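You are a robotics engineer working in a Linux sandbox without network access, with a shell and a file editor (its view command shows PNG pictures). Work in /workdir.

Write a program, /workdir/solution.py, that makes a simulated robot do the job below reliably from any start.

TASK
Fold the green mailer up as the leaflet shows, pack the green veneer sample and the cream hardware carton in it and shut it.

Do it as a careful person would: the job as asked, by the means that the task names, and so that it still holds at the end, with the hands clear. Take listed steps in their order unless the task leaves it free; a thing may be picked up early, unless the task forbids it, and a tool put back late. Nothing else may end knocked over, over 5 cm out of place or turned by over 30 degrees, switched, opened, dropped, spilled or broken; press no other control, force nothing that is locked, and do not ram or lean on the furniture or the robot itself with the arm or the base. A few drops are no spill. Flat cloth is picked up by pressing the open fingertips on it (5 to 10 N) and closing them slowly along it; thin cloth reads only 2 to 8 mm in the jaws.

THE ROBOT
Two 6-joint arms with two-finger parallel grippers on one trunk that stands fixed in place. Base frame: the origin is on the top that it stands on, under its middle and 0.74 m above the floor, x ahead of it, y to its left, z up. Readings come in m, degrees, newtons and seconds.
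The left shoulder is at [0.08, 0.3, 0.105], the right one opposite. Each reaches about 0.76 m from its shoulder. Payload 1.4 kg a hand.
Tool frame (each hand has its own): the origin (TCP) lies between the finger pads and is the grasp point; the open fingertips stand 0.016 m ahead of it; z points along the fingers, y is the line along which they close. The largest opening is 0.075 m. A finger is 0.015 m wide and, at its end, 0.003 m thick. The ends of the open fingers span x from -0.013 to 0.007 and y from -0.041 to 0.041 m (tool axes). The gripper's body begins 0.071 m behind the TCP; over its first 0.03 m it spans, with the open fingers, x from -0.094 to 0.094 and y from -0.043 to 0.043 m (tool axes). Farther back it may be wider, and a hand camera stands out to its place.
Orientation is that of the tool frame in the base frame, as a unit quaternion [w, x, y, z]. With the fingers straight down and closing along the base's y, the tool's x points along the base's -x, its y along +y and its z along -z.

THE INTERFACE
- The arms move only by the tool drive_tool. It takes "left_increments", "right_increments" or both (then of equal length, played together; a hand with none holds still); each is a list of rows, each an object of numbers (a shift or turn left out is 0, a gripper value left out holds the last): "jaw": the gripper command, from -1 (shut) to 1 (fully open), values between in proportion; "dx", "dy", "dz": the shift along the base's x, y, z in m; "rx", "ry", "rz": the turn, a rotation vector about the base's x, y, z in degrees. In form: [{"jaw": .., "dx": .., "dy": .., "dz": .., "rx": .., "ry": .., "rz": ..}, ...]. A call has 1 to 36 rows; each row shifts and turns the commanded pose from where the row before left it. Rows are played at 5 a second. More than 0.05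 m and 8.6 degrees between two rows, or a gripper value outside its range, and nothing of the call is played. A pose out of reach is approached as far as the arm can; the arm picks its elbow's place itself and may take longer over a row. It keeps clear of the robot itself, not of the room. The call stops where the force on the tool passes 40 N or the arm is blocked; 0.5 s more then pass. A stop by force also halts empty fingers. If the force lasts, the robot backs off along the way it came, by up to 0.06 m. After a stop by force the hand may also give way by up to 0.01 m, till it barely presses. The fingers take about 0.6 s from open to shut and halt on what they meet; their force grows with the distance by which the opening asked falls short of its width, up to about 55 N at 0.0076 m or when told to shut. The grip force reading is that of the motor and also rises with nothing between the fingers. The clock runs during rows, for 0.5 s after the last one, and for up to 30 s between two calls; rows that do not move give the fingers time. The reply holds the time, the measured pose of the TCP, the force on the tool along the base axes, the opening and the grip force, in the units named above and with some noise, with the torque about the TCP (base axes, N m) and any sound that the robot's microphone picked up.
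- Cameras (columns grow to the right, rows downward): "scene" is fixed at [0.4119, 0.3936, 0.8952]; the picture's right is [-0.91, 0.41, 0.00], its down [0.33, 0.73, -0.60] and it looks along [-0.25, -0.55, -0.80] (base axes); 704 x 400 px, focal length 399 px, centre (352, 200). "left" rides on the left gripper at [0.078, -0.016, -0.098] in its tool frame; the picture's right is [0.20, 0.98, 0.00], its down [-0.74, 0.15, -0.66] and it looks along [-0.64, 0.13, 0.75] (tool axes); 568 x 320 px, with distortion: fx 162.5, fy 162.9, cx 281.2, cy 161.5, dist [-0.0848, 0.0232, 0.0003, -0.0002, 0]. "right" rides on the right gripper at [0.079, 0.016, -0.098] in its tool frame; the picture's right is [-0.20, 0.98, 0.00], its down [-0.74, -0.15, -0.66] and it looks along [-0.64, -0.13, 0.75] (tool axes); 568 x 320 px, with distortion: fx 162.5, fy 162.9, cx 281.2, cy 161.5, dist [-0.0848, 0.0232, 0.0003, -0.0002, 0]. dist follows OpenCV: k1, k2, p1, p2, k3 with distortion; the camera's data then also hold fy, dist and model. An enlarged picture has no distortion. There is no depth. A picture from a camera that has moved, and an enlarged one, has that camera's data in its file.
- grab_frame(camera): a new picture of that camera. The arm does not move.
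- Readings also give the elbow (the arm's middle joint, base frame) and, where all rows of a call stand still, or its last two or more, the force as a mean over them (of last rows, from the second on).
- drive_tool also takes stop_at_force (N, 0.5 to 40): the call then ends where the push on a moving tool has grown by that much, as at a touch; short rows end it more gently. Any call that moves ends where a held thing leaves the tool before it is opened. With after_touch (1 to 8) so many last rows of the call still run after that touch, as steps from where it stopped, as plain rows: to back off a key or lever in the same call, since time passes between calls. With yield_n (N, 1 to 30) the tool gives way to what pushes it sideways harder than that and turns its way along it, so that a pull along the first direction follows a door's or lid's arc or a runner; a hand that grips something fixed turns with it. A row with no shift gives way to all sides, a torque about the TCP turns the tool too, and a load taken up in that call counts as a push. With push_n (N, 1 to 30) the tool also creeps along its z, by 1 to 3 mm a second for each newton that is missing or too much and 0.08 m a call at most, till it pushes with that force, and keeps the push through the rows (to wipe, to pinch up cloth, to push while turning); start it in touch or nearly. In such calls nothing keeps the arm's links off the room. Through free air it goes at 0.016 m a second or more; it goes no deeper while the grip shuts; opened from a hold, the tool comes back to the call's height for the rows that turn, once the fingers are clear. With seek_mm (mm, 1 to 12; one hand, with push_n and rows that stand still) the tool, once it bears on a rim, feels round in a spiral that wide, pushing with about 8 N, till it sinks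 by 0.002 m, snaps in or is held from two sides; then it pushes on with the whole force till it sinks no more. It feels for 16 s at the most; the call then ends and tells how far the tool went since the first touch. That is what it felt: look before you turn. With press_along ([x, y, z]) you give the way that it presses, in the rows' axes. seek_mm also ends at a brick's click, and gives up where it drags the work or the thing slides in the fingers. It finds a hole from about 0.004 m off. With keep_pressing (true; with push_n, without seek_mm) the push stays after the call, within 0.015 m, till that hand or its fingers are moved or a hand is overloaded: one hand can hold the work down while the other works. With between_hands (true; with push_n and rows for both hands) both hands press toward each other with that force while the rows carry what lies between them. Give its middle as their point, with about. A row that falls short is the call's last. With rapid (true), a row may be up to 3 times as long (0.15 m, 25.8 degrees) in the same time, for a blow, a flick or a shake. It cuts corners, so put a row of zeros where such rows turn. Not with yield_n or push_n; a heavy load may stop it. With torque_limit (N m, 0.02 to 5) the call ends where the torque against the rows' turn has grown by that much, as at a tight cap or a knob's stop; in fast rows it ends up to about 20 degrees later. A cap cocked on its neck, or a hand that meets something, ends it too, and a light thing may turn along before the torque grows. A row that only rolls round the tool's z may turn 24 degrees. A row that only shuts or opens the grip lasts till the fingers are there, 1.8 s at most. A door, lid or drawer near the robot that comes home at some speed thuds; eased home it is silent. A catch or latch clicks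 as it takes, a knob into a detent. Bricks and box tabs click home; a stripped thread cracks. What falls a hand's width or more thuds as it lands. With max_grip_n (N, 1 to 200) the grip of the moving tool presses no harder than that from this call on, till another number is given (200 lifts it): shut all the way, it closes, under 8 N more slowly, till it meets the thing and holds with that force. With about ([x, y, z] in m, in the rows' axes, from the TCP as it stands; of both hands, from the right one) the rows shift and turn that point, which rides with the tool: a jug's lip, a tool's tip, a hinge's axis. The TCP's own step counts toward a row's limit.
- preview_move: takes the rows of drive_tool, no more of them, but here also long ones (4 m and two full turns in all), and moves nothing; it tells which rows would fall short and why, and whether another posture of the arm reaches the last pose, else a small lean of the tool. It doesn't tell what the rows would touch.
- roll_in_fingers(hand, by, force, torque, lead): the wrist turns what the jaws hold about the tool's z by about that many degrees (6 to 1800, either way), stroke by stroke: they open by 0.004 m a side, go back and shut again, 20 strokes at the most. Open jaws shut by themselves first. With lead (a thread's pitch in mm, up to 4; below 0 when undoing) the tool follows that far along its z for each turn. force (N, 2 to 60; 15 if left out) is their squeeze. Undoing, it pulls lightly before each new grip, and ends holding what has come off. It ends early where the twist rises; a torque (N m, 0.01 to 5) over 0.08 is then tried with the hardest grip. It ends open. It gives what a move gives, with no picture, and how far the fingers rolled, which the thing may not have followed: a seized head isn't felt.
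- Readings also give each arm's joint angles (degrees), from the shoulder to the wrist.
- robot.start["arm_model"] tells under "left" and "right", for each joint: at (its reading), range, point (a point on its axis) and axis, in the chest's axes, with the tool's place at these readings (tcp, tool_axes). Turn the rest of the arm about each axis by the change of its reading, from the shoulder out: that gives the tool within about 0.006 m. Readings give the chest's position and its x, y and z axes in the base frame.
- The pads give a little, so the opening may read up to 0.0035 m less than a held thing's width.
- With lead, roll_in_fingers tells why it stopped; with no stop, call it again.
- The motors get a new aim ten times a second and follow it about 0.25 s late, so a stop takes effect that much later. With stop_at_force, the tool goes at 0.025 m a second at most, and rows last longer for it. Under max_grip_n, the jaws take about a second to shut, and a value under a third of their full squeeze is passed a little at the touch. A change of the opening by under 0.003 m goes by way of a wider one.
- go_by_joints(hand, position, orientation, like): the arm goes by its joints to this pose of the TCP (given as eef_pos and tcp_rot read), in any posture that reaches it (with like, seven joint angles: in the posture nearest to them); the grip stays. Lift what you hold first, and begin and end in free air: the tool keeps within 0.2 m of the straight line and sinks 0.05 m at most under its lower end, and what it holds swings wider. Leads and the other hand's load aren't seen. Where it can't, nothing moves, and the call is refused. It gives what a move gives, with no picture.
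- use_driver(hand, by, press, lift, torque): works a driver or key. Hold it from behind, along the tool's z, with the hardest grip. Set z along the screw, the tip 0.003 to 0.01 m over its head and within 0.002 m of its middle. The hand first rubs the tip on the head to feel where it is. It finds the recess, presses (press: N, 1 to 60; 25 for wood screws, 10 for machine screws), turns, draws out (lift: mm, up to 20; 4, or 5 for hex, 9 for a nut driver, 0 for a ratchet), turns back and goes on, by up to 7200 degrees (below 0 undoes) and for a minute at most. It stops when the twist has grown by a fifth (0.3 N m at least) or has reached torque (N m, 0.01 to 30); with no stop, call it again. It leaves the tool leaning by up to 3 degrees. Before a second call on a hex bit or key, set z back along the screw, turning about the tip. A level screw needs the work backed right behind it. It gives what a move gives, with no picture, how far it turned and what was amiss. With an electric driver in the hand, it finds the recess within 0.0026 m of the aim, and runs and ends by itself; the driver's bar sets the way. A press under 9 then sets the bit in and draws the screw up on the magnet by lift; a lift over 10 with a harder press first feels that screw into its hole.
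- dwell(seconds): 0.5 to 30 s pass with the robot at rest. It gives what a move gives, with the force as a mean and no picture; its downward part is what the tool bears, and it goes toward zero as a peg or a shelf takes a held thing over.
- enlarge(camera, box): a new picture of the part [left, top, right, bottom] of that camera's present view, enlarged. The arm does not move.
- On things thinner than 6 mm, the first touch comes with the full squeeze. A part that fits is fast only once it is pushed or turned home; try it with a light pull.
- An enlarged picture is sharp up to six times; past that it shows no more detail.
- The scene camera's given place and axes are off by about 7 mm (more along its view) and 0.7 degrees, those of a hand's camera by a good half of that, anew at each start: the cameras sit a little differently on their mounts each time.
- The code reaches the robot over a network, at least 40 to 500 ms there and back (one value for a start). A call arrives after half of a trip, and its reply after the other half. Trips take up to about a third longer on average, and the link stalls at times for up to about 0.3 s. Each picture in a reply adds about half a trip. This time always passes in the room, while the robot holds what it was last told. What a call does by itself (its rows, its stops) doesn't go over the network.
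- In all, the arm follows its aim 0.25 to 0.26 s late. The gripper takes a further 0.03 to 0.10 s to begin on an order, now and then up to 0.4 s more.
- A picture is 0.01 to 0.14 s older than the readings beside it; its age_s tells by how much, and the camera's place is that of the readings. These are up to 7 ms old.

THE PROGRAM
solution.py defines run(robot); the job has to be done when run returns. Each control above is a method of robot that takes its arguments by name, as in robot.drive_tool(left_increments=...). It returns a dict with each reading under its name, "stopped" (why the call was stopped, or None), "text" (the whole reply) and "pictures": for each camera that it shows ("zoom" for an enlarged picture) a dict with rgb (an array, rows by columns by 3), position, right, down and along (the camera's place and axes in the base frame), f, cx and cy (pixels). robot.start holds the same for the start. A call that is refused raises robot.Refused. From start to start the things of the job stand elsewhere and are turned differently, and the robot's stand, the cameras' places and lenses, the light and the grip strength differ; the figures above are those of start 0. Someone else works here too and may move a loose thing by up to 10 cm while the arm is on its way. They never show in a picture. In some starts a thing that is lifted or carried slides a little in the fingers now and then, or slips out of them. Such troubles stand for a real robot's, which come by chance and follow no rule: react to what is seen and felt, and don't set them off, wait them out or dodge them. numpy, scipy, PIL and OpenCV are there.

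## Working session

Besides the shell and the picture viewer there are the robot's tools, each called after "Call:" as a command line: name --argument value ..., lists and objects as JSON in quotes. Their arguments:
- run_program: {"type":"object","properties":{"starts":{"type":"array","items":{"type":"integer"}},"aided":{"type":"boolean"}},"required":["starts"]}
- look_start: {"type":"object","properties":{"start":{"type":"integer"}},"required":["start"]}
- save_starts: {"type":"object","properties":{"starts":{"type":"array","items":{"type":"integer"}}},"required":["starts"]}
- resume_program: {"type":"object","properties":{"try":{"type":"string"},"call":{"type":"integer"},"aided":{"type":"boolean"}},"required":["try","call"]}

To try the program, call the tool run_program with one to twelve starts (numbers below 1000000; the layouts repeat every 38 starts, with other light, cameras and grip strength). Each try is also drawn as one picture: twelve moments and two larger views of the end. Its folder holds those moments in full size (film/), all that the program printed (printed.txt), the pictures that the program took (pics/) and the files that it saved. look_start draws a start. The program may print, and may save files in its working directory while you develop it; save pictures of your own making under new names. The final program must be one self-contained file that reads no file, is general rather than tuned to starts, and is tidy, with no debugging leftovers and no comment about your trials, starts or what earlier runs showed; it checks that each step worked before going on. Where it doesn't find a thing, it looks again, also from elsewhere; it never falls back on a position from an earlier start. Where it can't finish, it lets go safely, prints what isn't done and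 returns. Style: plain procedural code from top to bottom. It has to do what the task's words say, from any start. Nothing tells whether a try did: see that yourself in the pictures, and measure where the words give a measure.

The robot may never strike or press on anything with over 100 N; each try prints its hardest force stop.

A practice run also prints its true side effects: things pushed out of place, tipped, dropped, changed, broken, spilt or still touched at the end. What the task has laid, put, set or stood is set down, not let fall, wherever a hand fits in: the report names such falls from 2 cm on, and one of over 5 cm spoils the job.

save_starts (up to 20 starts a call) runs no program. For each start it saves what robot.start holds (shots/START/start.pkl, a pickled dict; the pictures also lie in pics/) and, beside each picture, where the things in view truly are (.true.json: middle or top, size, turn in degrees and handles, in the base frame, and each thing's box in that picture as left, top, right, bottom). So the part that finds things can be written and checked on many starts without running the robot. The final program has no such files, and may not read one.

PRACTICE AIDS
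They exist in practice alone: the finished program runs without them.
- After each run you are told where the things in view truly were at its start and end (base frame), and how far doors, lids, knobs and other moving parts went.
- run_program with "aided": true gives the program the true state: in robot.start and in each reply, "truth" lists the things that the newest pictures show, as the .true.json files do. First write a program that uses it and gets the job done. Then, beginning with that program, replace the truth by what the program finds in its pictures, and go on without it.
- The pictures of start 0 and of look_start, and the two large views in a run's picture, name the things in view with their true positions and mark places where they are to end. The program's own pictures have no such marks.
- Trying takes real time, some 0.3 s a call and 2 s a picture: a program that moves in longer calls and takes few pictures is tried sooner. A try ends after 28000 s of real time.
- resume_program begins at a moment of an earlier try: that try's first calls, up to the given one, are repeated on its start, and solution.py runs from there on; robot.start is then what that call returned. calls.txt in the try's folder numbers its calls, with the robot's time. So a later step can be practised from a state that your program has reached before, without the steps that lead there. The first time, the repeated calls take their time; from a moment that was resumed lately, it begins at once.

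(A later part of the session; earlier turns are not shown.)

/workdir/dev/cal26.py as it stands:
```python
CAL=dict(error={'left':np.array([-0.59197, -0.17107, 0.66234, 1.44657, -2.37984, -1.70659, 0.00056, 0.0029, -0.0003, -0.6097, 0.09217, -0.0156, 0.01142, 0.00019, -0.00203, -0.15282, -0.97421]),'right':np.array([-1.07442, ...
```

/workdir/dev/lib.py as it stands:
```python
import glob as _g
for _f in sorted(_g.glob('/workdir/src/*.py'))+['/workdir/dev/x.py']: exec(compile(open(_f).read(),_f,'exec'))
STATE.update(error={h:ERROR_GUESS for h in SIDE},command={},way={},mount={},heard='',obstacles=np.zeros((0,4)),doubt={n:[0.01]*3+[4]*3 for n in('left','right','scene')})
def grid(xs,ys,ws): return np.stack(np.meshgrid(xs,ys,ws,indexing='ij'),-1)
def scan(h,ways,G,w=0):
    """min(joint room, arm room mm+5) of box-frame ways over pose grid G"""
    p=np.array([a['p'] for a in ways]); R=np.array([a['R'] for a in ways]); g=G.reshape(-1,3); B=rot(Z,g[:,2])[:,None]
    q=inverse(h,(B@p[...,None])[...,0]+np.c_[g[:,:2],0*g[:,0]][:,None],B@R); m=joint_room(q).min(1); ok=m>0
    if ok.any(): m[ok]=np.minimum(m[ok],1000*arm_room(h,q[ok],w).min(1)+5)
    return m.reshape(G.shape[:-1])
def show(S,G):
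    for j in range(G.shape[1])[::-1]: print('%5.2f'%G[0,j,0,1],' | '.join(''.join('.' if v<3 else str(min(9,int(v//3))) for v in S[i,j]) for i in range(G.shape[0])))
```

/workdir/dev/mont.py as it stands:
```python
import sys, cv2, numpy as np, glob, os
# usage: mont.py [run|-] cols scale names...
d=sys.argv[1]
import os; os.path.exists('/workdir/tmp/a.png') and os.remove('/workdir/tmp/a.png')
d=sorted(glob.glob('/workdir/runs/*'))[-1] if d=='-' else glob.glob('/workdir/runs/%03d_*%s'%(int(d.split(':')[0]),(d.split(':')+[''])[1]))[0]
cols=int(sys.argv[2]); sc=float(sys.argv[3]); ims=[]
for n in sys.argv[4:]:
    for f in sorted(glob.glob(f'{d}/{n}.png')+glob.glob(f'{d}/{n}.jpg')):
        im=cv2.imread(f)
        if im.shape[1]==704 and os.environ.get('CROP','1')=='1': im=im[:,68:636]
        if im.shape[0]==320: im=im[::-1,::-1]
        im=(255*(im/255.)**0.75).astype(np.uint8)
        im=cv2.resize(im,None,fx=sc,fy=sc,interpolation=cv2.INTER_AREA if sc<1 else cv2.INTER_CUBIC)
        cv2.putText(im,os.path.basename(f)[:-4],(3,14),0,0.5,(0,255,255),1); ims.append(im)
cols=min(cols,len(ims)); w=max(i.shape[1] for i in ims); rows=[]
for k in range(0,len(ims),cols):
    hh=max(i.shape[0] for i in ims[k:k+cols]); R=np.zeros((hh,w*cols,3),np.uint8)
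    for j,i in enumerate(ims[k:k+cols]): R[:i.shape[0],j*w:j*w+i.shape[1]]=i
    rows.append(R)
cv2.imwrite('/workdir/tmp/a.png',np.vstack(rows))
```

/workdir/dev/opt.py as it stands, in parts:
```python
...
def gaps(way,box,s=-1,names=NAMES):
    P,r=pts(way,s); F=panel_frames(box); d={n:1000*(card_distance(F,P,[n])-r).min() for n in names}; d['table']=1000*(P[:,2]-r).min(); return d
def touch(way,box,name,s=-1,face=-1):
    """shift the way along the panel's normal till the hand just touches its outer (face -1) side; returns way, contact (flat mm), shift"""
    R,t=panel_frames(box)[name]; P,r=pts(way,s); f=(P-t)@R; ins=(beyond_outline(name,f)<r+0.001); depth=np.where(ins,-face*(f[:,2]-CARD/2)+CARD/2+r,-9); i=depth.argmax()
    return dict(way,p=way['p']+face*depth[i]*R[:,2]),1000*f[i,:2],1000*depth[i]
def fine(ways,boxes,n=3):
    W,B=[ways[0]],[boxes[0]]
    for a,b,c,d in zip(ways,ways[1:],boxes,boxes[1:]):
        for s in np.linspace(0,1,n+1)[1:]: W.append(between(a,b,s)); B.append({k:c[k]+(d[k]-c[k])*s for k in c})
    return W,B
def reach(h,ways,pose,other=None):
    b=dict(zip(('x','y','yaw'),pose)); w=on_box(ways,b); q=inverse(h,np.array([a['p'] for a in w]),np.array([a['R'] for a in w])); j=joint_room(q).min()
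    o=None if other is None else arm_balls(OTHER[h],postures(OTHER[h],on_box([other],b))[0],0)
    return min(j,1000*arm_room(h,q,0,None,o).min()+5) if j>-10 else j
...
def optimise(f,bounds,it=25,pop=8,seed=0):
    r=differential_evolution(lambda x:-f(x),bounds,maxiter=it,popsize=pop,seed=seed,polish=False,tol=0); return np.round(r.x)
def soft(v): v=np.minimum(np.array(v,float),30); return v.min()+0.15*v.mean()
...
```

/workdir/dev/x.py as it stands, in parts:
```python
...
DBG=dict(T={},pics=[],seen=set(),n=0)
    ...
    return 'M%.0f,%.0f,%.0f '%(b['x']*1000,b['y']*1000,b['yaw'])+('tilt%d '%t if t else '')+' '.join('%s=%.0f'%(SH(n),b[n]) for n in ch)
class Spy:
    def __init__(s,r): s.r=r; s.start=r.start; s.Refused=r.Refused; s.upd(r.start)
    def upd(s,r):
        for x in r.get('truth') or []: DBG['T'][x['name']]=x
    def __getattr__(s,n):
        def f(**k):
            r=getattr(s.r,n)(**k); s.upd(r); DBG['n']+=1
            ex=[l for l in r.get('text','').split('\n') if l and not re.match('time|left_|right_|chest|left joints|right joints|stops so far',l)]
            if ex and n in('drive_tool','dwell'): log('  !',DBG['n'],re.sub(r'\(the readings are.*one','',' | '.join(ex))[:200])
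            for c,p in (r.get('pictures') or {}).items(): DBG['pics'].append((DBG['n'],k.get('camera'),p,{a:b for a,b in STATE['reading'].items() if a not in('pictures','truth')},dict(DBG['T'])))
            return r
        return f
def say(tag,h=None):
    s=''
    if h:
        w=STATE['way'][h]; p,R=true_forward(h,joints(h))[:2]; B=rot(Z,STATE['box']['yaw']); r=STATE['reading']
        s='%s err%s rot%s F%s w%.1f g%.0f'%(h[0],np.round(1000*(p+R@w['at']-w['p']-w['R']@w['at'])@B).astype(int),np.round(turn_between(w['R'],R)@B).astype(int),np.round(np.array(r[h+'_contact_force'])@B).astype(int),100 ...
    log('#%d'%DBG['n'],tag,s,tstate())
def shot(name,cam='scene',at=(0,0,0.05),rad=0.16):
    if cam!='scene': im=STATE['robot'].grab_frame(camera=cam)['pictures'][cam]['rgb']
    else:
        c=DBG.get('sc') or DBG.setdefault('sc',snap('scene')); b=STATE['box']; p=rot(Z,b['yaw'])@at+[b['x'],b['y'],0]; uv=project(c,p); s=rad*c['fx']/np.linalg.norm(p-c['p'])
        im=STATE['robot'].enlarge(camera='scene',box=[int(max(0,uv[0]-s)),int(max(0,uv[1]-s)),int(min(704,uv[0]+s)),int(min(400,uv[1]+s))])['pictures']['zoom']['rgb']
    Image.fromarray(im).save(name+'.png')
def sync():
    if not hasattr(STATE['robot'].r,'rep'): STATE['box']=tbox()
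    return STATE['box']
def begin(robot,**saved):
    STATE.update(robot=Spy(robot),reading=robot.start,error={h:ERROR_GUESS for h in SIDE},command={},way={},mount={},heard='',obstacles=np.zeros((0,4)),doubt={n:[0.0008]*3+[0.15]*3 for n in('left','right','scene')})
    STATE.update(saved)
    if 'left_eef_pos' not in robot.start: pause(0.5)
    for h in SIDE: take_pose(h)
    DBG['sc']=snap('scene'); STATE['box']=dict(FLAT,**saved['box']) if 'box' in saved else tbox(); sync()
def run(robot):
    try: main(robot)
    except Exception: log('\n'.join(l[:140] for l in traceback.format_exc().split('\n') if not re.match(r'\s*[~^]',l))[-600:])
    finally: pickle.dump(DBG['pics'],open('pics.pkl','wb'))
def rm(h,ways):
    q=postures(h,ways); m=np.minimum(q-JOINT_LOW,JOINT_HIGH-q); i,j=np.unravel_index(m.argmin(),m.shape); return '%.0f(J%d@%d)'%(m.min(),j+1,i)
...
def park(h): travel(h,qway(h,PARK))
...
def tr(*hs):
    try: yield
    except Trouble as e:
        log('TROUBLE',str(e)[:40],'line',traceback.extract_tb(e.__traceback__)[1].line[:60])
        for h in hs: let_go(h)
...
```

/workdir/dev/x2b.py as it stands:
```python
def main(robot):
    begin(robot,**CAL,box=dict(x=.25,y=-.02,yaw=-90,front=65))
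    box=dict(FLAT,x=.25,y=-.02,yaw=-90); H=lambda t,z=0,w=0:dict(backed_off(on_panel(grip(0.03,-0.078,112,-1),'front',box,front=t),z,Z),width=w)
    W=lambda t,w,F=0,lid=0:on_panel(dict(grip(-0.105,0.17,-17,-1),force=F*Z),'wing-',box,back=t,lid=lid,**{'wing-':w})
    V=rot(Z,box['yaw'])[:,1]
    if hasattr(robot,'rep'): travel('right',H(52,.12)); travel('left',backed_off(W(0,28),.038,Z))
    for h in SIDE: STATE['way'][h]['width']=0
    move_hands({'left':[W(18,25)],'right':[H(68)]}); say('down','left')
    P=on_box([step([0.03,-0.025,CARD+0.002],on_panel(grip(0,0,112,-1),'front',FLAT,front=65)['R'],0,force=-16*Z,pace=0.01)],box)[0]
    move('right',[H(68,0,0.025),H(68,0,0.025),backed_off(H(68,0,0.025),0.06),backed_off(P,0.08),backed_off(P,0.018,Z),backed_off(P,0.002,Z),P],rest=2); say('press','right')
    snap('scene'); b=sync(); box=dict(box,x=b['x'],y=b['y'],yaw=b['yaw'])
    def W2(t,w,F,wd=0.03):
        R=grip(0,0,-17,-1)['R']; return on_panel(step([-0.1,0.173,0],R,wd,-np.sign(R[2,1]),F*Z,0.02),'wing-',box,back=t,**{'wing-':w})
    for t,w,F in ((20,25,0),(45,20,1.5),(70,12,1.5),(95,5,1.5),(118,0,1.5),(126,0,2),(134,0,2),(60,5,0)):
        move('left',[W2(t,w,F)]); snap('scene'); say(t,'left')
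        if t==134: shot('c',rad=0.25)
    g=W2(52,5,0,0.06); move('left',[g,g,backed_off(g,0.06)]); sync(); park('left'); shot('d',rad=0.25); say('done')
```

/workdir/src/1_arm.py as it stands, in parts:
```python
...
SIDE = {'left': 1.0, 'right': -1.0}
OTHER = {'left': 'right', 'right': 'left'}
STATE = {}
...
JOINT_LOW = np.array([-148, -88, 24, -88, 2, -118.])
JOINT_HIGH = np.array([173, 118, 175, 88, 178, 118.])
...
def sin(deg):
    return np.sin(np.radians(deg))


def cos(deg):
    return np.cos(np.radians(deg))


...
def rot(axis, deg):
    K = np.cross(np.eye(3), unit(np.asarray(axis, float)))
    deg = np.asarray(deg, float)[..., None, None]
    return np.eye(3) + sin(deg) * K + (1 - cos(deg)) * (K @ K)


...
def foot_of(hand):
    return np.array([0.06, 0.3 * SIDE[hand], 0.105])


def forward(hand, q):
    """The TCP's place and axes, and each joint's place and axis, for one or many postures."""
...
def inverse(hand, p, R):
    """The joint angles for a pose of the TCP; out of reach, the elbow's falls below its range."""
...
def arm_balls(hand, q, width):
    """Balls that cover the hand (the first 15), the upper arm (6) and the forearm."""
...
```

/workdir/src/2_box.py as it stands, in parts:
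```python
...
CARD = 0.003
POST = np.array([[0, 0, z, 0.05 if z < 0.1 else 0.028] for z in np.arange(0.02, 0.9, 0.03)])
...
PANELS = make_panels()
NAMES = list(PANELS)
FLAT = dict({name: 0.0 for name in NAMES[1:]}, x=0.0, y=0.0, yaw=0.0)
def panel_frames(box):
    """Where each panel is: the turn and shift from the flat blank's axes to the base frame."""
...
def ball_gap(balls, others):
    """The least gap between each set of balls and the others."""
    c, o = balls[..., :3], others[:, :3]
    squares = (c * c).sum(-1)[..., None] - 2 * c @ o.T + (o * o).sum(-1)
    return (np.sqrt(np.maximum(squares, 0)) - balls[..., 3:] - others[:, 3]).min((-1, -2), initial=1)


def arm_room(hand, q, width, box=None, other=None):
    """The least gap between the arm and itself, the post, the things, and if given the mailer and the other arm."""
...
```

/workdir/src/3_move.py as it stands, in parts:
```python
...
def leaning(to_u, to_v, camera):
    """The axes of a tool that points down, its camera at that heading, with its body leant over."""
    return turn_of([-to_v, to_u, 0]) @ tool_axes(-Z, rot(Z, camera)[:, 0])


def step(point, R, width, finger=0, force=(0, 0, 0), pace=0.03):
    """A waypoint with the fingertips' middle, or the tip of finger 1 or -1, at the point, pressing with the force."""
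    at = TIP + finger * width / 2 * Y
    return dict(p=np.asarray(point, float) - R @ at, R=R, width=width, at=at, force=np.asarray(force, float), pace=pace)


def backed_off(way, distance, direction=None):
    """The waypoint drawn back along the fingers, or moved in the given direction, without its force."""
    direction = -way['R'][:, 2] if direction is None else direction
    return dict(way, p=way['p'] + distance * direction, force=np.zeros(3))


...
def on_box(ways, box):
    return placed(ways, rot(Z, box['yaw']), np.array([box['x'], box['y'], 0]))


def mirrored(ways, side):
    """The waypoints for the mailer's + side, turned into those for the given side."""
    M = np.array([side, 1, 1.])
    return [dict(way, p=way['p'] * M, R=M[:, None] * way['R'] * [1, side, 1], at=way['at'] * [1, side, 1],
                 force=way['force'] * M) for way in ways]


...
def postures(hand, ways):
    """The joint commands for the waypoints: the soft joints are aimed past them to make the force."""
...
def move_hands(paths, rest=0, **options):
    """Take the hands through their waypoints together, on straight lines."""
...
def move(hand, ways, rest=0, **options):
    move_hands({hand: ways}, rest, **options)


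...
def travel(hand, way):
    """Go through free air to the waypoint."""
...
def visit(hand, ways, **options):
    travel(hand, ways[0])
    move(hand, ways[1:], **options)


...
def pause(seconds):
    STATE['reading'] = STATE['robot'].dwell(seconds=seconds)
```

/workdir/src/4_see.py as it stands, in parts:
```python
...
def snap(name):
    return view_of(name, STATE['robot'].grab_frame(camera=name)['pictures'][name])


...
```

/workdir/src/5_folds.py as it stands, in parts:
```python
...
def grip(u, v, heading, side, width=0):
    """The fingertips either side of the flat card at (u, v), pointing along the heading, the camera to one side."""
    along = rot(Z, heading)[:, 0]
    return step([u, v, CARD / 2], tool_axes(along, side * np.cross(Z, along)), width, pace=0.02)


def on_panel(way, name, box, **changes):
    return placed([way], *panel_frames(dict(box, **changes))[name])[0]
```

```bash
cd /workdir && cat >> src/5_folds.py <<'EOF'
def press_path():
    """Shut fingers come down on the bottom, from over the front wall's + end."""
    press = step([0.03, -0.025, CARD + 0.002], on_panel(grip(0, 0, 112, -1), 'front', FLAT, front=65)['R'], 0, 0, -16 * Z, 0.01)
    return [dict(backed_off(press, 0.08), pace=0.03), dict(backed_off(press, 0.018, Z), pace=0.02), backed_off(press, 0.002, Z), press, press]


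EAR_PUSHES = {'front': ([(127, -92, 17), (131, -83, 20), (132, -63, 31), (118, -45, 40), (102, -39, 44), (85, -39, 44)],
                        (24, -43, -52), (56, -15, -122)),
              'back': ([(128, 92, 23), (131, 83, 26), (132, 64, 36), (122, 49, 43), (102, 40, 48), (80, 43, 47)],
                       (23, 20, -150), (64, -20, -113))}


def ear_path(wall, angle):
    """Shut fingers go behind the wall's + ear, push it round and come back."""
    tips, first, last = (np.array(part, float) for part in EAR_PUSHES[wall])
    hinge, name, ways = PANELS[wall]['hinge'], wall + ' ear+', []
    for tip, ear in zip(tips / 1000, (0, 0, 30, 60, 90, 120)):
        push = panel_frames(dict(FLAT, **{wall: angle, name: ear}))[name][0][:, 2] * (1.5 if ear else 0)
        ways.append(step(hinge + rot(PANELS[wall]['axis'], angle - 62) @ (tip - hinge),
                         leaning(*first + (last - first) * ear / 120), 0, 0, push, 0.02))
    return [backed_off(ways[0], 0.07)] + ways + [ways[-1], backed_off(ways[3], 0.012, X), backed_off(ways[3], 0.08)]


EOF
cat > dev/x3.py <<'EOF'
def main(robot):
    begin(robot,**CAL,box=dict(x=.24,y=-.018,yaw=-91,front=60,back=63))
    box=dict(FLAT,x=.24,y=-.018,yaw=-91)
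    def W2(t,w,F,a,wd=0.03):
        R=grip(0,0,a,-1)['R']; return on_panel(step([-0.1,0.173,0],R,wd,-np.sign(R[2,1]),F*Z,0.02),'wing-',box,back=t,**{'wing-':w})
    if hasattr(robot,'rep'): visit('right',on_box(press_path(),box)); travel('left',W2(118,0,0,-17))
    STATE['way']['right']=on_box(press_path(),box)[-1]; STATE['way']['left']=W2(118,0,1.5,-17)
    for h in SIDE: STATE['command'][h]=postures(h,[STATE['way'][h]])[0]
    for t,w,F,a in ((124,0,2,-35),(132,0,2,-45),(60,5,0,-25)):
        move('left',[W2(t,w,F,a)]); snap('scene'); say(t,'left')
    g=W2(55,5,0,-25,0.06); move('left',[g,g,backed_off(g,0.07)]); snap('scene'); box=sync(); say('back')
    for h,s in (('left',-1),('right',1)):
        if s==1:
            move('right',on_box(press_path()[2::-1],box)); park('right'); visit('left',on_box(mirrored(press_path(),-1),box)); say('press','left')
        for wall in ('front','back'):
            with tr(h):
                ways=on_box(mirrored(ear_path(wall,box[wall]),s),box)
                visit(h,ways[:-2]); shot(f'a{s}{wall}'); say(wall,h); move(h,ways[-2:]); snap('scene'); box=sync(); say('off')
    park('right'); move('left',on_box(mirrored(press_path(),-1)[2::-1],box)); park('left'); shot('d',rad=0.25); say('done')
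EOF
./mo 26 dev/cal26.py dev/x3.py
```

```text
mock: sim 17 s, 6 calls, cpu 0.4 s
  File "/workdir/solution.py", line 843, in play
    _play(tracks,**o)
  File "/workdir/solution.py", line 331, in play
    raise Trouble('the %s arm cannot reach a pose' % hand)
Trouble: the left arm cannot reach a pose
@ tight left row 6 of 7 [  3.  23.  89.  88.  27. -73.] ["g=W2(55,5,0,-25,0.06); move('left',[g,g,backed_off"]
```

```bash
cd /workdir && cat > tmp/t2.py <<'EOF'
exec(open('/workdir/dev/lib.py').read())
box=dict(FLAT,x=.24,y=-.018,yaw=-91)
def W2(t,w,F,a,wd=0.03):
    R=grip(0,0,a,-1)['R']; return on_panel(step([-0.1,0.173,0],R,wd,-np.sign(R[2,1]),F*Z,0.02),'wing-',box,back=t,**{'wing-':w})
for t in (20,55,90,118,132):
  print(t,[[rm('left',[W2(t,w,0,a),backed_off(W2(t,w,0,a),0.07)][:1+(t==55)]) for a in (0,-17,-35,-50)] for w in ((20,) if t<50 else (0,15))])
EOF
python3 tmp/t2.py
```

```text
20 [['21(J5@0)', '22(J5@0)', '-16(J4@0)', '-42(J4@0)']]
55 [['-40(J4@1)', '-13(J4@1)', '-19(J4@1)', '-33(J4@1)'], ['9(J5@1)', '20(J5@1)', '5(J4@1)', '-14(J4@1)']]
90 [['6(J5@0)', '19(J5@0)', '38(J5@0)', '38(J4@0)'], ['5(J3@0)', '22(J3@0)', '40(J3@0)', '48(J4@0)']]
118 [['-3(J3@0)', '9(J3@0)', '20(J3@0)', '29(J3@0)'], ['-68(J4@0)', '-3(J3@0)', '12(J3@0)', '25(J3@0)']]
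132 [['-26(J4@0)', '-4(J3@0)', '6(J3@0)', '16(J3@0)'], ['-123(J4@0)', '-15(J3@0)', '-1(J3@0)', '12(J3@0)']]
```

```bash
cd /workdir && sed -i 's/(60,5,0,-25)/(95,8,0,-30),(60,15,0,-17)/; s/W2(55,5,0,-25,0.06)/W2(55,15,0,-17,0.06)/' dev/x3.py && ./mo 26 dev/cal26.py dev/x3.py
```

```text
mock: sim 88 s, 27 calls, cpu 2.2 s
```

Call:
resume_program --try "029_start26" --call 63 --aided true

```text
start 26: the program ran to its end; ended at 158 s after 3 calls; force stops 1, the hardest at 50 N; side effects: sample box is still touched; sample box left dust is still touched; picture: runs/030_start26/film.png
truly, at the start (base frame, m): green mailer middle [0.246, -0.018, 0.002], turned 49.0 degrees; green veneer sample middle [0.312, -0.277, 0.008], turned -155.0 degrees; green mailer inside top [0.243, -0.016, 0.003], turned 49.0 degrees; cream hardware carton middle [0.254, 0.339, 0.009], turned 5.0 degrees; green mailer right inner wall middle [0.373, 0.131, 0.002], turned to 0.0 degrees (shut 90.0, open 0.0); green mailer right wall top middle [0.352, 0.105, 0.002], turned to 0.0 degrees (shut 90.0, open 0.0); green mailer left front ear middle [0.233, -0.165, 0.002], turned to -0.0 degrees (shut 90.0, open 0.0); green mailer right back ear middle [0.259, 0.128, 0.002], turned to 0.0 degrees (shut 90.0, open 0.0); green mailer right outer wall middle [0.33, 0.08, 0.002], turned to -0.0 degrees (shut 90.0, open 0.0); green mailer front wall middle [0.312, -0.075, 0.002], turned to 0.0 degrees (shut 90.0, open 0.0); green mailer right lid wing middle [0.186, 0.177, 0.002], turned to 0.0 degrees (shut 90.0, open 0.0); green mailer right front ear middle [0.389, 0.017, 0.002], turned to -0.0 degrees (shut 90.0, open 0.0); green mailer left outer wall middle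 [0.162, -0.116, 0.002], turned to -0.0 degrees (shut 90.0, open 0.0); green mailer left wall top middle [0.14, -0.142, 0.002], turned to 0.0 degrees (shut 90.0, open 0.0); green mailer left inner wall middle [0.118, -0.167, 0.002], turned to 0.0 degrees (shut 90.0, open 0.0); green mailer back wall middle [0.18, 0.038, 0.002], turned to -0.0 degrees (shut 90.0, open 0.0)
truly, at the end (base frame, m): green mailer middle [0.192, -0.05, 0.002], turned -74.0 degrees; green veneer sample middle [0.312, -0.278, 0.008], turned -154.0 degrees; green mailer inside top [0.196, -0.049, 0.004], turned -74.0 degrees; cream hardware carton middle [0.254, 0.339, 0.009], turned 5.0 degrees; green mailer left lid wing middle [0.246, 0.078, 0.116], turned to 16.5 degrees (shut 90.0, open 0.0); green mailer right front ear middle [0.154, -0.185, 0.026], turned to -0.3 degrees (shut 90.0, open 0.0); green mailer left back ear middle [0.223, 0.083, 0.031], turned to 0.1 degrees (shut 90.0, open 0.0); green mailer front wall middle [0.122, -0.069, 0.027], turned to 58.6 degrees (shut 90.0, open 0.0); green mailer right outer wall middle [0.226, -0.174, 0.002], turned to 0.3 degrees (shut 90.0, open 0.0); green mailer right wall top middle [0.235, -0.207, 0.003], turned to -0.0 degrees (shut 90.0, open 0.0); green mailer left outer wall middle [0.157, 0.074, 0.002], turned to 0.1 degrees (shut 90.0, open 0.0); green mailer right back ear middle [0.287, -0.148, 0.031], turned to 0.3 degrees (shut 90.0, open 0.0); green mailer left wall top middle [0.148, 0.107, 0.002], turned to 0.0 degrees (shut 90.0, open 0.0); green mailer lid middle [0.281, -0.025, 0.113], turned to 2.9 degrees (shut 90.0, open 0.0); green mailer back wall middle [0.256, -0.032, 0.032], turned to 69.6 degrees (shut 90.0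, open 0.0); green mailer left inner wall middle [0.139, 0.139, 0.002], turned to 0.0 degrees (shut 90.0, open 0.0)
truly, parts that move: green mailer right inner wall turns from 90 (shut) to 0 (open) degrees: 0 at the start, -0.1 to 0 on the way, -0 at the end; green mailer right wall top turns from 90 (shut) to 0 (open) degrees: 0 at the start, -0.1 to 0 on the way, -0 at the end; green mailer left front ear turns from 90 (shut) to 0 (open) degrees: -0 at the start, -0.5 to -0 on the way, -0.5 at the end; green mailer right back ear turns from 90 (shut) to 0 (open) degrees: 0 at the start, 0 to 0.3 on the way, 0.3 at the end; green mailer right outer wall turns from 90 (shut) to 0 (open) degrees: -0 at the start, -0 to 0.7 on the way, 0.3 at the end; green mailer front wall turns from 90 (shut) to 0 (open) degrees: 0 at the start, 0 to 64.2 on the way, 58.6 at the end; green mailer right lid wing turns from 90 (shut) to 0 (open) degrees: 0 at the start, 0 to 0.1 on the way, 0.1 at the end; green mailer right front ear turns from 90 (shut) to 0 (open) degrees: -0 at the start, -0.4 to -0 on the way, -0.3 at the end
```

```bash
cd /workdir && ./lg; python3 dev/mont.py - 3 0.6 'a*' 'd*'
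```

```text
== 030_start26
 ! 3 stopped in row 6 (right hand): the force on the tool passed its limit at 50 N 
d, ways[1:], **options)
 File "solution.py", line 364, in move
 move_hands({hand: ways}, rest, **options)
 File "solution.py", line 358, in move_hands
 play({hand: (postures(hand, ways), [way['width'] for way in ways]) for hand, ways in fine.items()}, **options)
 File "solution.py", line 843, in play
 _play(tracks,**o)
 File "solution.py", line 342, in play
 raise Trouble('a move was cut short (%s)' % (reply['stopped'] or 'out of reach'))
<run_path>.Trouble: a move was cut short (stopped in row 6 (right hand): the force on the tool passed its limit at 50 N (the readings are fr
Traceback (most recent call last):
  File "/workdir/dev/mont.py", line 15, in <module>
    cols=min(cols,len(ims)); w=max(i.shape[1] for i in ims); rows=[]
                               ~~~^^^^^^^^^^^^^^^^^^^^^^^^^
ValueError: max() iterable argument is empty
```

```bash
cd /workdir && sed -i "s/if not hasattr(STATE\['robot'\].r,'rep')/if not mock()/" dev/x.py && cat >> dev/x.py <<'EOF'
def mock(): return type(STATE['robot'].r).__name__=='Mock'
def assume(h,way):
    if mock(): STATE['robot'].r.P[h]=forward(h,postures(h,[way])[0])[:2]; STATE['robot'].r.w[h]=way['width']; pause(0.5)
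    STATE['way'][h]=way; STATE['command'][h]=postures(h,[way])[0]
EOF
python3 - <<'EOF'
s=open('/workdir/dev/x3.py').read().split('\n')
i=[k for k,l in enumerate(s) if 'hasattr' in l][0]
s[i:i+3]=["    assume('right',on_box(press_path(),box)[-1]); assume('left',W2(118,0,1.5,-17))"]
open('/workdir/dev/x3.py','w').write('\n'.join(s).replace("box=dict(FLAT,x=.24,y=-.018,yaw=-91)","box=dict(FLAT,x=.25,y=-.02,yaw=-90)").replace("    for t,w,F,a in","    box=dict(FLAT,x=.24,y=-.018,yaw=-91)\n    for t,w,F,a in"))
EOF
./mo 26 dev/cal26.py dev/x3.py
```

```text
mock: sim 79 s, 26 calls, cpu 2.0 s
```

```bash
cd /workdir && python3 - <<'EOF'
s=open('dev/x.py').read()
s=s.replace("            r=getattr(s.r,n)(**k); s.upd(r)","            keep(); r=getattr(s.r,n)(**k); s.upd(r)")
s=s.replace("class Spy:","def keep(): DBG.setdefault('states',{})[DBG['n']]=pickle.dumps({k:v for k,v in STATE.items() if k not in('robot','reading','heard')})\nclass Spy:")
s=s.replace("    finally: pickle.dump(DBG['pics'],open('pics.pkl','wb'))","    finally: keep(); pickle.dump(DBG['pics'],open('pics.pkl','wb')); pickle.dump(DBG['states'],open('states.pkl','wb'))")
s+='''def resume(robot):
    STATE.update(pickle.loads(RES),robot=Spy(robot),reading=robot.start,heard=''); DBG['n']=RES_N
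    if mock():
        for h in SIDE: assume(h,STATE['way'][h])
    if 'left_eef_pos' not in robot.start: pause(0.5)
    DBG['sc']=snap('scene'); return sync()
'''
open('dev/x.py','w').write(s)
EOF
cat > rs <<'EOF'
#!/usr/bin/env python3
import sys,glob,pickle
d=glob.glob('/workdir/runs/%03d_*%s'%(int(sys.argv[1]),sys.argv[3] if len(sys.argv)>3 else ''))[0]; n=int(sys.argv[2])
open('/workdir/dev/res.py','w').write('RES=%r\nRES_N=%d\n'%(pickle.load(open(d+'/states.pkl','rb'))[n],n))
EOF
chmod +x rs; sed -i "s/^    begin(robot/    DBG['n']=63; begin(robot/" dev/x3.py; ./mo 26 dev/cal26.py dev/x3.py
```

```text
mock: sim 79 s, 26 calls, cpu 2.0 s
```

Call:
resume_program --try "029_start26" --call 63 --aided true

```text
start 26: the program ran to its end; ended at 237 s after 37 calls; force stops 0; side effects: none; picture: runs/031_start26/film.png
truly, at the start (base frame, m): green mailer middle [0.246, -0.018, 0.002], turned 49.0 degrees; green veneer sample middle [0.312, -0.277, 0.008], turned -155.0 degrees; green mailer inside top [0.243, -0.016, 0.003], turned 49.0 degrees; cream hardware carton middle [0.254, 0.339, 0.009], turned 5.0 degrees; green mailer right inner wall middle [0.373, 0.131, 0.002], turned to 0.0 degrees (shut 90.0, open 0.0); green mailer right wall top middle [0.352, 0.105, 0.002], turned to 0.0 degrees (shut 90.0, open 0.0); green mailer left front ear middle [0.233, -0.165, 0.002], turned to -0.0 degrees (shut 90.0, open 0.0); green mailer right back ear middle [0.259, 0.128, 0.002], turned to 0.0 degrees (shut 90.0, open 0.0); green mailer right outer wall middle [0.33, 0.08, 0.002], turned to -0.0 degrees (shut 90.0, open 0.0); green mailer front wall middle [0.312, -0.075, 0.002], turned to 0.0 degrees (shut 90.0, open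 0.0); green mailer right lid wing middle [0.186, 0.177, 0.002], turned to 0.0 degrees (shut 90.0, open 0.0); green mailer right front ear middle [0.389, 0.017, 0.002], turned to -0.0 degrees (shut 90.0, open 0.0); green mailer left outer wall middle [0.162, -0.116, 0.002], turned to -0.0 degrees (shut 90.0, open 0.0); green mailer left wall top middle [0.14, -0.142, 0.002], turned to 0.0 degrees (shut 90.0, open 0.0); green mailer left inner wall middle [0.118, -0.167, 0.002], turned to 0.0 degrees (shut 90.0, open 0.0); green mailer back wall middle [0.18, 0.038, 0.002], turned to -0.0 degrees (shut 90.0, open 0.0)
truly, at the end (base frame, m): green mailer middle [0.24, -0.019, 0.002], turned -92.0 degrees; green veneer sample middle [0.312, -0.277, 0.008], turned -155.0 degrees; green mailer inside top [0.244, -0.019, 0.003], turned -92.0 degrees; cream hardware carton middle [0.254, 0.339, 0.009], turned 5.0 degrees; green mailer right lid wing middle [0.357, -0.133, 0.099], turned to -0.5 degrees (shut 90.0, open 0.0); green mailer right inner wall middle [0.234, -0.215, 0.002], turned to -0.0 degrees (shut 90.0, open 0.0); green mailer left inner wall middle [0.246, 0.177, 0.002], turned to -0.0 degrees (shut 90.0, open 0.0); green mailer right wall top middle [0.235, -0.182, 0.002], turned to 0.0 degrees (shut 90.0, open 0.0); green mailer right back ear middle [0.304, -0.141, 0.029], turned to 11.9 degrees (shut 90.0, open 0.0); green mailer left lid wing middle [0.355, 0.084, 0.105], turned to 26.0 degrees (shut 90.0, open 0.0); green mailer left wall top middle [0.245, 0.144, 0.002], turned to 0.0 degrees (shut 90.0, open 0.0); green mailer right outer wall middle [0.236, -0.148, 0.002], turned to 0.0 degrees (shut 90.0, open 0.0); green mailer left back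 ear middle [0.312, 0.098, 0.029], turned to 10.9 degrees (shut 90.0, open 0.0); green mailer right front ear middle [0.164, -0.137, 0.026], turned to -0.3 degrees (shut 90.0, open 0.0); green mailer left outer wall middle [0.244, 0.11, 0.002], turned to 0.0 degrees (shut 90.0, open 0.0); green mailer left front ear middle [0.19, 0.089, 0.038], turned to 63.2 degrees (shut 90.0, open 0.0)
truly, parts that move: green mailer right inner wall turns from 90 (shut) to 0 (open) degrees: 0 at the start, -0.1 to 0 on the way, -0 at the end; green mailer right wall top turns from 90 (shut) to 0 (open) degrees: 0 at the start, -0.1 to 0 on the way, 0 at the end; green mailer left front ear turns from 90 (shut) to 0 (open) degrees: -0 at the start, -0.5 to 122.5 on the way, 63.2 at the end; green mailer right back ear turns from 90 (shut) to 0 (open) degrees: 0 at the start, 0 to 20.9 on the way, 11.9 at the end; green mailer right outer wall turns from 90 (shut) to 0 (open) degrees: -0 at the start, -0 to 0.2 on the way, 0 at the end; green mailer front wall turns from 90 (shut) to 0 (open) degrees: 0 at the start, 0 to 62.2 on the way, 57.5 at the end; green mailer right lid wing turns from 90 (shut) to 0 (open) degrees: 0 at the start, -0.5 to 0.1 on the way, -0.5 at the end; green mailer right front ear turns from 90 (shut) to 0 (open) degrees: -0 at the start, -0.3 to -0 on the way, -0.3 at the end
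```

```bash
cd /workdir && ./lg; python3 dev/mont.py - 3 0.6 'a*' 'd*'
```

```text
== 031_start26
 ! 65 the right forearm leant on something, up to 6 N
#66 124 l err[-5 8 -6] rot[4 0 1] F[1 5 1] w30.6 g2 M240,-18,-91 F=60 B=116 L=2 w-=32
 ! 67 the right forearm leant on something, up to 7 N
#68 132 l err[-4 3 -8] rot[3 0 0] F[-1 2 3] w30.4 g1 M240,-18,-91 w-=72
#70 95 l err[-2 2 -8] rot[3 0 0] F[1 -1 -1] w30.3 g0 M240,-18,-91 B=57 w-=34
#72 60 l err[-2 0 -8] rot[3 1 1] F[0 -2 0] w30.3 g0 M240,-18,-91 B=45 L=-0 w-=29
#74 back M240,-18,-91 B=42 w-=26
#77 front l err[-4 -3 -12] rot[0 3 -2] F[-1 -1 0] w0.0 g45 M240,-18,-91 F=62 fe-=122
#79 off M240,-18,-91 F=59 fe-=63
#82 back l err[-5 12 -9] rot[3 3 1] F[-2 0 0] w0.0 g45 M241,-18,-91 B=86 be-=23
#84 off M240,-18,-91 B=58 be-=11
#88 press l err[-1 -1 -4] rot[2 1 -2] F[-1 -3 20] w0.0 g45 M239,-18,-92 
 ! 90 right hand out of reach, approached as far as the arm can: row 3 (row 3: the arm would meet the robot's body; short by 0.013 m and 0.0 degrees)
TROUBLE a move was cut short (out of reach) line visit(h,ways[:-2]); shot(f'a{s}{wall}'); say(wall,h); move(h
@ tight right row 4 of 5 [127. -35. 137. 87. 141. 91.] ['with tr(h):']
@ tight right row 0 of 26 [124. -36. 134. 87. 141. 93.] ["visit(h,ways[:-2]); shot(f'a{s}{wall}'); say(wall,"]
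#94 back r err[6 16 1] rot[3 -1 -2] F[3 3 1] w0.0 g46 M239,-18,-92 B=94 be+=21
#96 off M239,-18,-92 B=58 be+=12
#100 done M240,-19,-92 F=58
```

View /workdir/tmp/a.png

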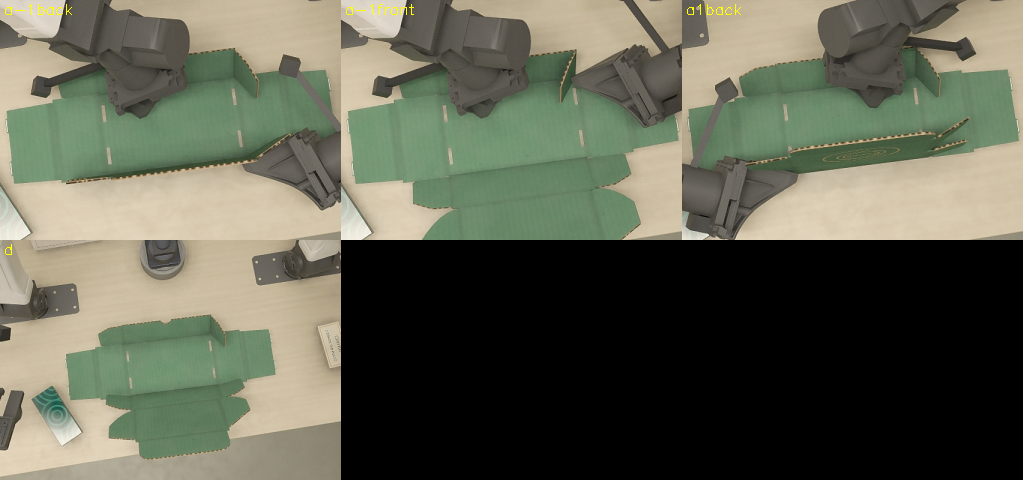

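```bash
cd /workdir
cat > tmp/o1.py <<'EOF'
exec(open('/workdir/dev/opt.py').read()); import sys
q=np.array([127,-35,137,87,141,91.]); b=arm_balls('right',q,0); print('post',ball_gap(b,POST),'all',arm_room('right',q,0))
for hd,sd in product((105,120),(1,-1)):
    hold=mirrored([on_panel(grip(0.04,-0.08,hd,sd),'front',FLAT,front=90)],-1)[0]; print(hd,sd,np.round([reach('left',[hold,backed_off(hold,.07),backed_off(hold,.06,Z)],P) for P in (A,(.235,-.1,-62),(.235,.1,-118))]))
hold=mirrored([on_panel(grip(0.04,-0.08,115,-1),'front',FLAT,front=90)],-1)[0]
name=sys.argv[1]+' ear+'; sv=1 if 'back' in name else -1
base=dict(FLAT,front=90,back=66,lid=3,**{'wing+':15})
def f(x,show=False):
    ways,boxes,info=[],[],[]
    for e in (-12,0,30,60,90,115):
        s=max(e,0)/115; o=x[:3]*(1-s)+x[3:6]*s; box=dict(base,**{name:e}); R,t=panel_frames(box)[name]
        w,c,d=touch(step(t+R@[0.131,sv*0.0565+sv*x[6]/1000,0],leaning(*o),0),box,name); ways.append(w); boxes.append(box); info.append((c,d,o))
    G=[gaps(w,b,names=[n for n in NAMES if n!=name and n[-1]!='-']) for w,b in zip(*fine(ways,boxes,2))]
    g=min(min(d.values()) for d in G); r=[reach('right',ways+[backed_off(ways[0],.05)],P,hold) for P in (A,(.235,-.1,-62),(.235,.1,-118))]; d=max(i[1] for i in info)
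    lever=min(i[0][0] for i in info)-95; high=max(abs(i[0][1]) for i in info[:4])-56.5
    if show:
        for w,i in zip(ways,info): print(tip(w),np.round(i[2]),'contact',np.round(i[0]),round(i[1]))
        print('gap %.0f'%g,'reach',np.round(r))
    return soft([2*g,r[0],r[1]+10,r[2]+10,50-2.5*d,2*(lever-22)]+[2*(40-high)]*(sv>0))
f(optimise(f,[(0,60),(-35,30),(-180,180)]*2+[(12,42)]),1)
EOF
python3 tmp/o1.py front > tmp/f.txt & python3 tmp/o1.py back | tail -7; wait; cat tmp/f.txt
```

```text
[126  90  11] [  41.    6. -112.] contact [146.  91.] 19
[131  80  15] [  41.    6. -112.] contact [147.  89.] 14
[132  58  25] [  45.   -1. -116.] contact [130.  79.] 9
[122  42  32] [  49.   -9. -121.] contact [135.  79.] 9
[103  33  36] [  53.  -16. -125.] contact [138.  80.] 6
[84 34 36] [  56.  -22. -129.] contact [140.  80.] 3
gap 7 reach [13. -7. -4.]
post 0.09280352613410346 all 0.013451181145175036
105 1 [-27. -46.  15.]
105 -1 [29. 27. 15.]
120 1 [-23. -46.  13.]
120 -1 [39. 23. 11.]
[128 -75  39] [17.  9.  7.] contact [ 141. -102.] 9
[131 -65  39] [17.  9.  7.] contact [ 143. -102.] 7
[131 -47  39] [22.  2.  4.] contact [ 124. -112.] 8
[121 -30  39] [28. -5.  2.] contact [ 130. -108.] 7
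[103 -21  39] [ 33. -11.  -1.] contact [ 124. -112.] 7
[ 89 -20  39] [ 38. -17.  -3.] contact [ 126. -112.] 8
gap 12 reach [20.  3. 26.]
```

```bash
cd /workdir && python3 - <<'EOF'
s=open('src/5_folds.py').read()
s=s[:s.index('EAR_PUSHES')]+'''def front_hold(wall=90, lift=0, width=0, press=0):
    """The grip on the front wall's + half."""
    way = backed_off(on_panel(grip(0.04, -0.08, 115, -1, width), 'front', FLAT, front=wall), lift, Z)
    return dict(way, force=-press * Z)


EAR_PUSHES = {'front': ([(128, -79, 38), (131, -65, 38), (131, -47, 38), (121, -30, 38), (103, -21, 38), (87, -20, 38)],
                        (17, 9, 7), (38, -17, -3)),
              'back': ([(128, 98, 16), (131, 82, 16), (132, 58, 24), (124, 40, 30), (103, 31, 35), (82, 32, 36)],
                       (41, 6, -112), (56, -22, -129))}


def ear_path(wall):
    """Shut fingers go behind the wall's + ear, push it round and come back."""
    tips, first, last = (np.array(part, float) for part in EAR_PUSHES[wall])
    ways = [step(tip, leaning(*first + (last - first) * ear / 120), 0, 0,
                 1.5 * (ear > 0) * np.array([-sin(ear), -np.sign(tip[1]) * cos(ear), 0]), 0.02)
            for tip, ear in zip(tips / 1000, (0, 0, 30, 60, 90, 120))]
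    return [backed_off(ways[0], 0.05)] + ways + [ways[-1], backed_off(ways[3], 0.012, X), backed_off(ways[3], 0.07)]


def side_path():
    """A finger goes under the + side flap and raises it, then rolls it in while the other finger backs the outer wall."""
    def way(u, z, lean, width, finger, push=(0, 0), pace=0.02):
        return step(np.array([u, -22, z]) / 1000, rot(Y, lean) @ leaning(0, -20, -90), width / 1000, finger, [push[0], 0, push[1]], pace)
    inner = -np.sign(leaning(0, 0, -90)[0, 1])
    return ([way(260, 70, 45, 0, 0), way(245, 14, 48, 0, 0), way(205, 14, 48, 0, 0), way(196, 42, 48, 0, 0),
             way(166, 70, 45, 0, 0, (-0.7, 0.7)), way(135, 84, 42, 48, inner, (-1.2, 0.5)), way(102, 91, 40, 48, inner, (-2, 0)),
             way(79, 88, 40, 48, inner, (-2, -2), 0.012), way(102, 40, 38, 48, -inner, (0, -3), 0.012),
             way(101, 32, 20, 38, -inner, (0, -3), 0.012), way(101, 25, 5, 24, -inner, (0, -2), 0.012),
             way(95, 20, 0, 0, 0, (0, 0), 0.012)])


'''
open('src/5_folds.py','w').write(s)
EOF
cat > tmp/t2.py <<'EOF'
exec(open('/workdir/dev/opt.py').read())
hold=mirrored([front_hold()],-1)[0]
for P in (A,(.27,0,-90),(.27,.05,-90),(.26,0,-75),(.25,.05,-70)): print(P,[int(reach('right',[w],P,hold)) for w in side_path()],[int(reach('right',ear_path(n),P,hold)) for n in('front','back')])
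EOF
python3 tmp/t2.py
```

```text
(0.24, 0, -90) [-32, -41, -19, -14, 19, 22, 24, 24, 22, 33, -14, -25] [19, 12]
(0.27, 0, -90) [-13, -19, -3, -1, 25, 26, 28, 28, 26, 37, -8, -19] [20, 18]
(0.27, 0.05, -90) [1, 2, 13, 17, 23, 25, 30, 31, 31, 38, -10, -21] [24, 20]
(0.26, 0, -75) [25, 37, 36, 35, 41, 39, 39, 37, 35, 41, 10, 0] [14, 9]
(0.25, 0.05, -70) [34, 36, 37, 38, 43, 42, 43, 42, 40, 45, 9, 0] [16, 8]
```

```bash
cd /workdir && cat >> dev/opt.py <<'EOF'
def why(h,way,pose,other=None):
    b=dict(zip(('x','y','yaw'),pose)); w=on_box([way],b)[0]; q=inverse(h,w['p'],w['R']); m=np.minimum(q-JOINT_LOW,JOINT_HIGH-q); B=arm_balls(h,q,way['width'])
    L=[(m.min(),'J%d'%(m.argmin()+1))]
    def pair(a,b,n,k=0): d=1000*(np.linalg.norm(a[:,None,:3]-b[:,:3],axis=2)-a[:,3:]-b[:,3]); L.append((d.min()+k,n+'%d,%d'%np.unravel_index(d.argmin(),d.shape)))
    pair(B[:15],B[15:20],'own',15); pair(B,POST,'post',5); pair(B[:15],np.array([[*foot_of(h)[:2],0.03,0.045]]),'foot',5); L.append((1000*(B[10:,2]-B[10:,3]).min()+5,'table'))
    if other is not None: pair(B,arm_balls(OTHER[h],postures(OTHER[h],on_box([other],b))[0],0),'oth')
    return '%d%s'%min(L)
EOF
cat > tmp/t2.py <<'EOF'
exec(open('/workdir/dev/opt.py').read())
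hold=mirrored([front_hold()],-1)[0]
for P in (A,(.26,0,-75)): print(P,*[why('right',w,P,hold) for w in side_path()])
EOF
python3 tmp/t2.py
```

```text
(0.24, 0, -90) -32own14,0 -41own14,0 -19own13,0 -14own14,0 19own14,0 22J3 24J3 24J3 22J3 33J3 -14oth26,26 -25oth26,26
(0.26, 0, -75) 25J4 37J5 36J5 35own14,0 41J5 39J3 39J3 37J3 35J3 41oth2,3 10oth26,26 0oth26,26
```

```bash
cd /workdir && python3 - <<'EOF'
s=open('src/5_folds.py').read()
s=s[:s.index('    def way(u, z')]+'''    def way(u, z, lean, width, finger, push=(0, 0), pace=0.02, turn=0):
        return step(np.array([u, -22, z]) / 1000, rot(Y, lean) @ leaning(0, 25 * turn - 20, -90 - 50 * turn),
                    width / 1000, finger, [push[0], 0, push[1]], pace)
    inner = -np.sign(leaning(0, 0, -90)[0, 1])
    return [way(250, 75, 40, 0, 0, turn=1), way(245, 14, 42, 0, 0, turn=1), way(205, 14, 46, 0, 0, turn=1),
            way(196, 42, 48, 0, 0, turn=1), way(166, 70, 45, 0, 0, (-0.7, 0.7), turn=0.5),
            way(135, 84, 42, 0, 0, (-1.2, 0.5)), way(102, 91, 40, 48, inner, (-2, 0)),
            way(79, 88, 40, 48, inner, (-2, -2), 0.012), way(102, 40, 38, 48, -inner, (0, -3), 0.012),
            way(101, 32, 20, 38, -inner, (0, -3), 0.012), way(101, 25, 8, 24, -inner, (0, -2), 0.012),
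            way(95, 20, 3, 0, 0, (0, 0), 0.012)]


'''
s=s.replace("grip(0.04, -0.08, 115, -1, width)","grip(0.04, -0.08, 125, -1, width)")
open('src/5_folds.py','w').write(s)
EOF
cat >> tmp/t2.py <<'EOF'
for w,t,e in ((0,90,63),(0,90,90),(.04,72,63)): print({k:round(v) for k,v in gaps(front_hold(t,0,w),dict(FLAT,front=t-w*300,back=60,**{'front ear+':e})).items() if v<20})
print([why('right',w,A) for w in (front_hold(),front_hold(65,.05),backed_off(front_hold(72),.07))])
EOF
python3 tmp/t2.py
```

```text
(0.24, 0, -90) 13J4 29J4 34J3 30J4 29J3 25J3 24J3 24J3 22J3 33J3 32oth26,26 20oth26,26
(0.26, 0, -75) 6J4 18J4 22J4 17J4 31J4 41J3 39J3 37J3 35J3 41J3 45table 43oth26,26
{'base': 16, 'front': 1, 'front ear+': 17, 'table': 19}
{'base': 16, 'front': 1, 'front ear+': 15, 'table': 19}
{'front': 6, 'front ear+': 13, 'table': 11}
['34J3', '31J3', '12own14,0']
```

```bash
cd /workdir && cat > dev/h.py <<'EOF'
SD={'left':-1,'right':1}
def at(h,ways): return on_box(mirrored(ways,SD[h]),STATE['box'])
def look(): snap('scene'); return sync()
def hold(h):
    f=STATE['box']['front']+8; g=front_hold(f,0,0.04)
    visit(h,at(h,[backed_off(g,0.06),g]+[front_hold(f)]*3+[front_hold(90,press=12)]),rest=1,max_grip_n=200); look(); say('hold',h)
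def unhold(h,f=70):
    g=front_hold(f,0,0.04); move(h,at(h,[front_hold(f),g,g,backed_off(g,0.06)]))
def ear(h,wall):
    with tr(h):
        ways=at(h,ear_path(wall)); visit(h,ways[:-2]); look(); say(wall,h); move(h,ways[-2:]); look(); say('off')
EOF
cat > dev/x4.py <<'EOF'
def main(robot):
    resume(robot); hold('right'); ear('left','back'); unhold('right'); park('right'); look(); hold('left'); h='right'; ear(h,'front'); ear(h,'back')
    ways=at(h,side_path()); visit(h,ways[:2]); down=STATE['way']['left']
    move('left',at('left',[front_hold(70),front_hold(55,0.055)]),rest=2); shot('a',rad=.25); say('lift','left')
    move(h,ways[2:3]); shot('b',h); move_hands({h:ways[3:5],'left':at('left',[front_hold(65,0.03)])+[down]}); shot('c',rad=.25); say('down',h)
    for i in range(5,len(ways)):
        move(h,[ways[i]],rest=2*(i==11)); shot('d%02d'%i,at=(0.06,0,0.05),rad=.1); say(i,h)
    shot('e',h)
EOF
./rs 31 100; ./mo 26 dev/res.py dev/h.py dev/x4.py
```

```text
mock: sim 70 s, 29 calls, cpu 2.4 s
```

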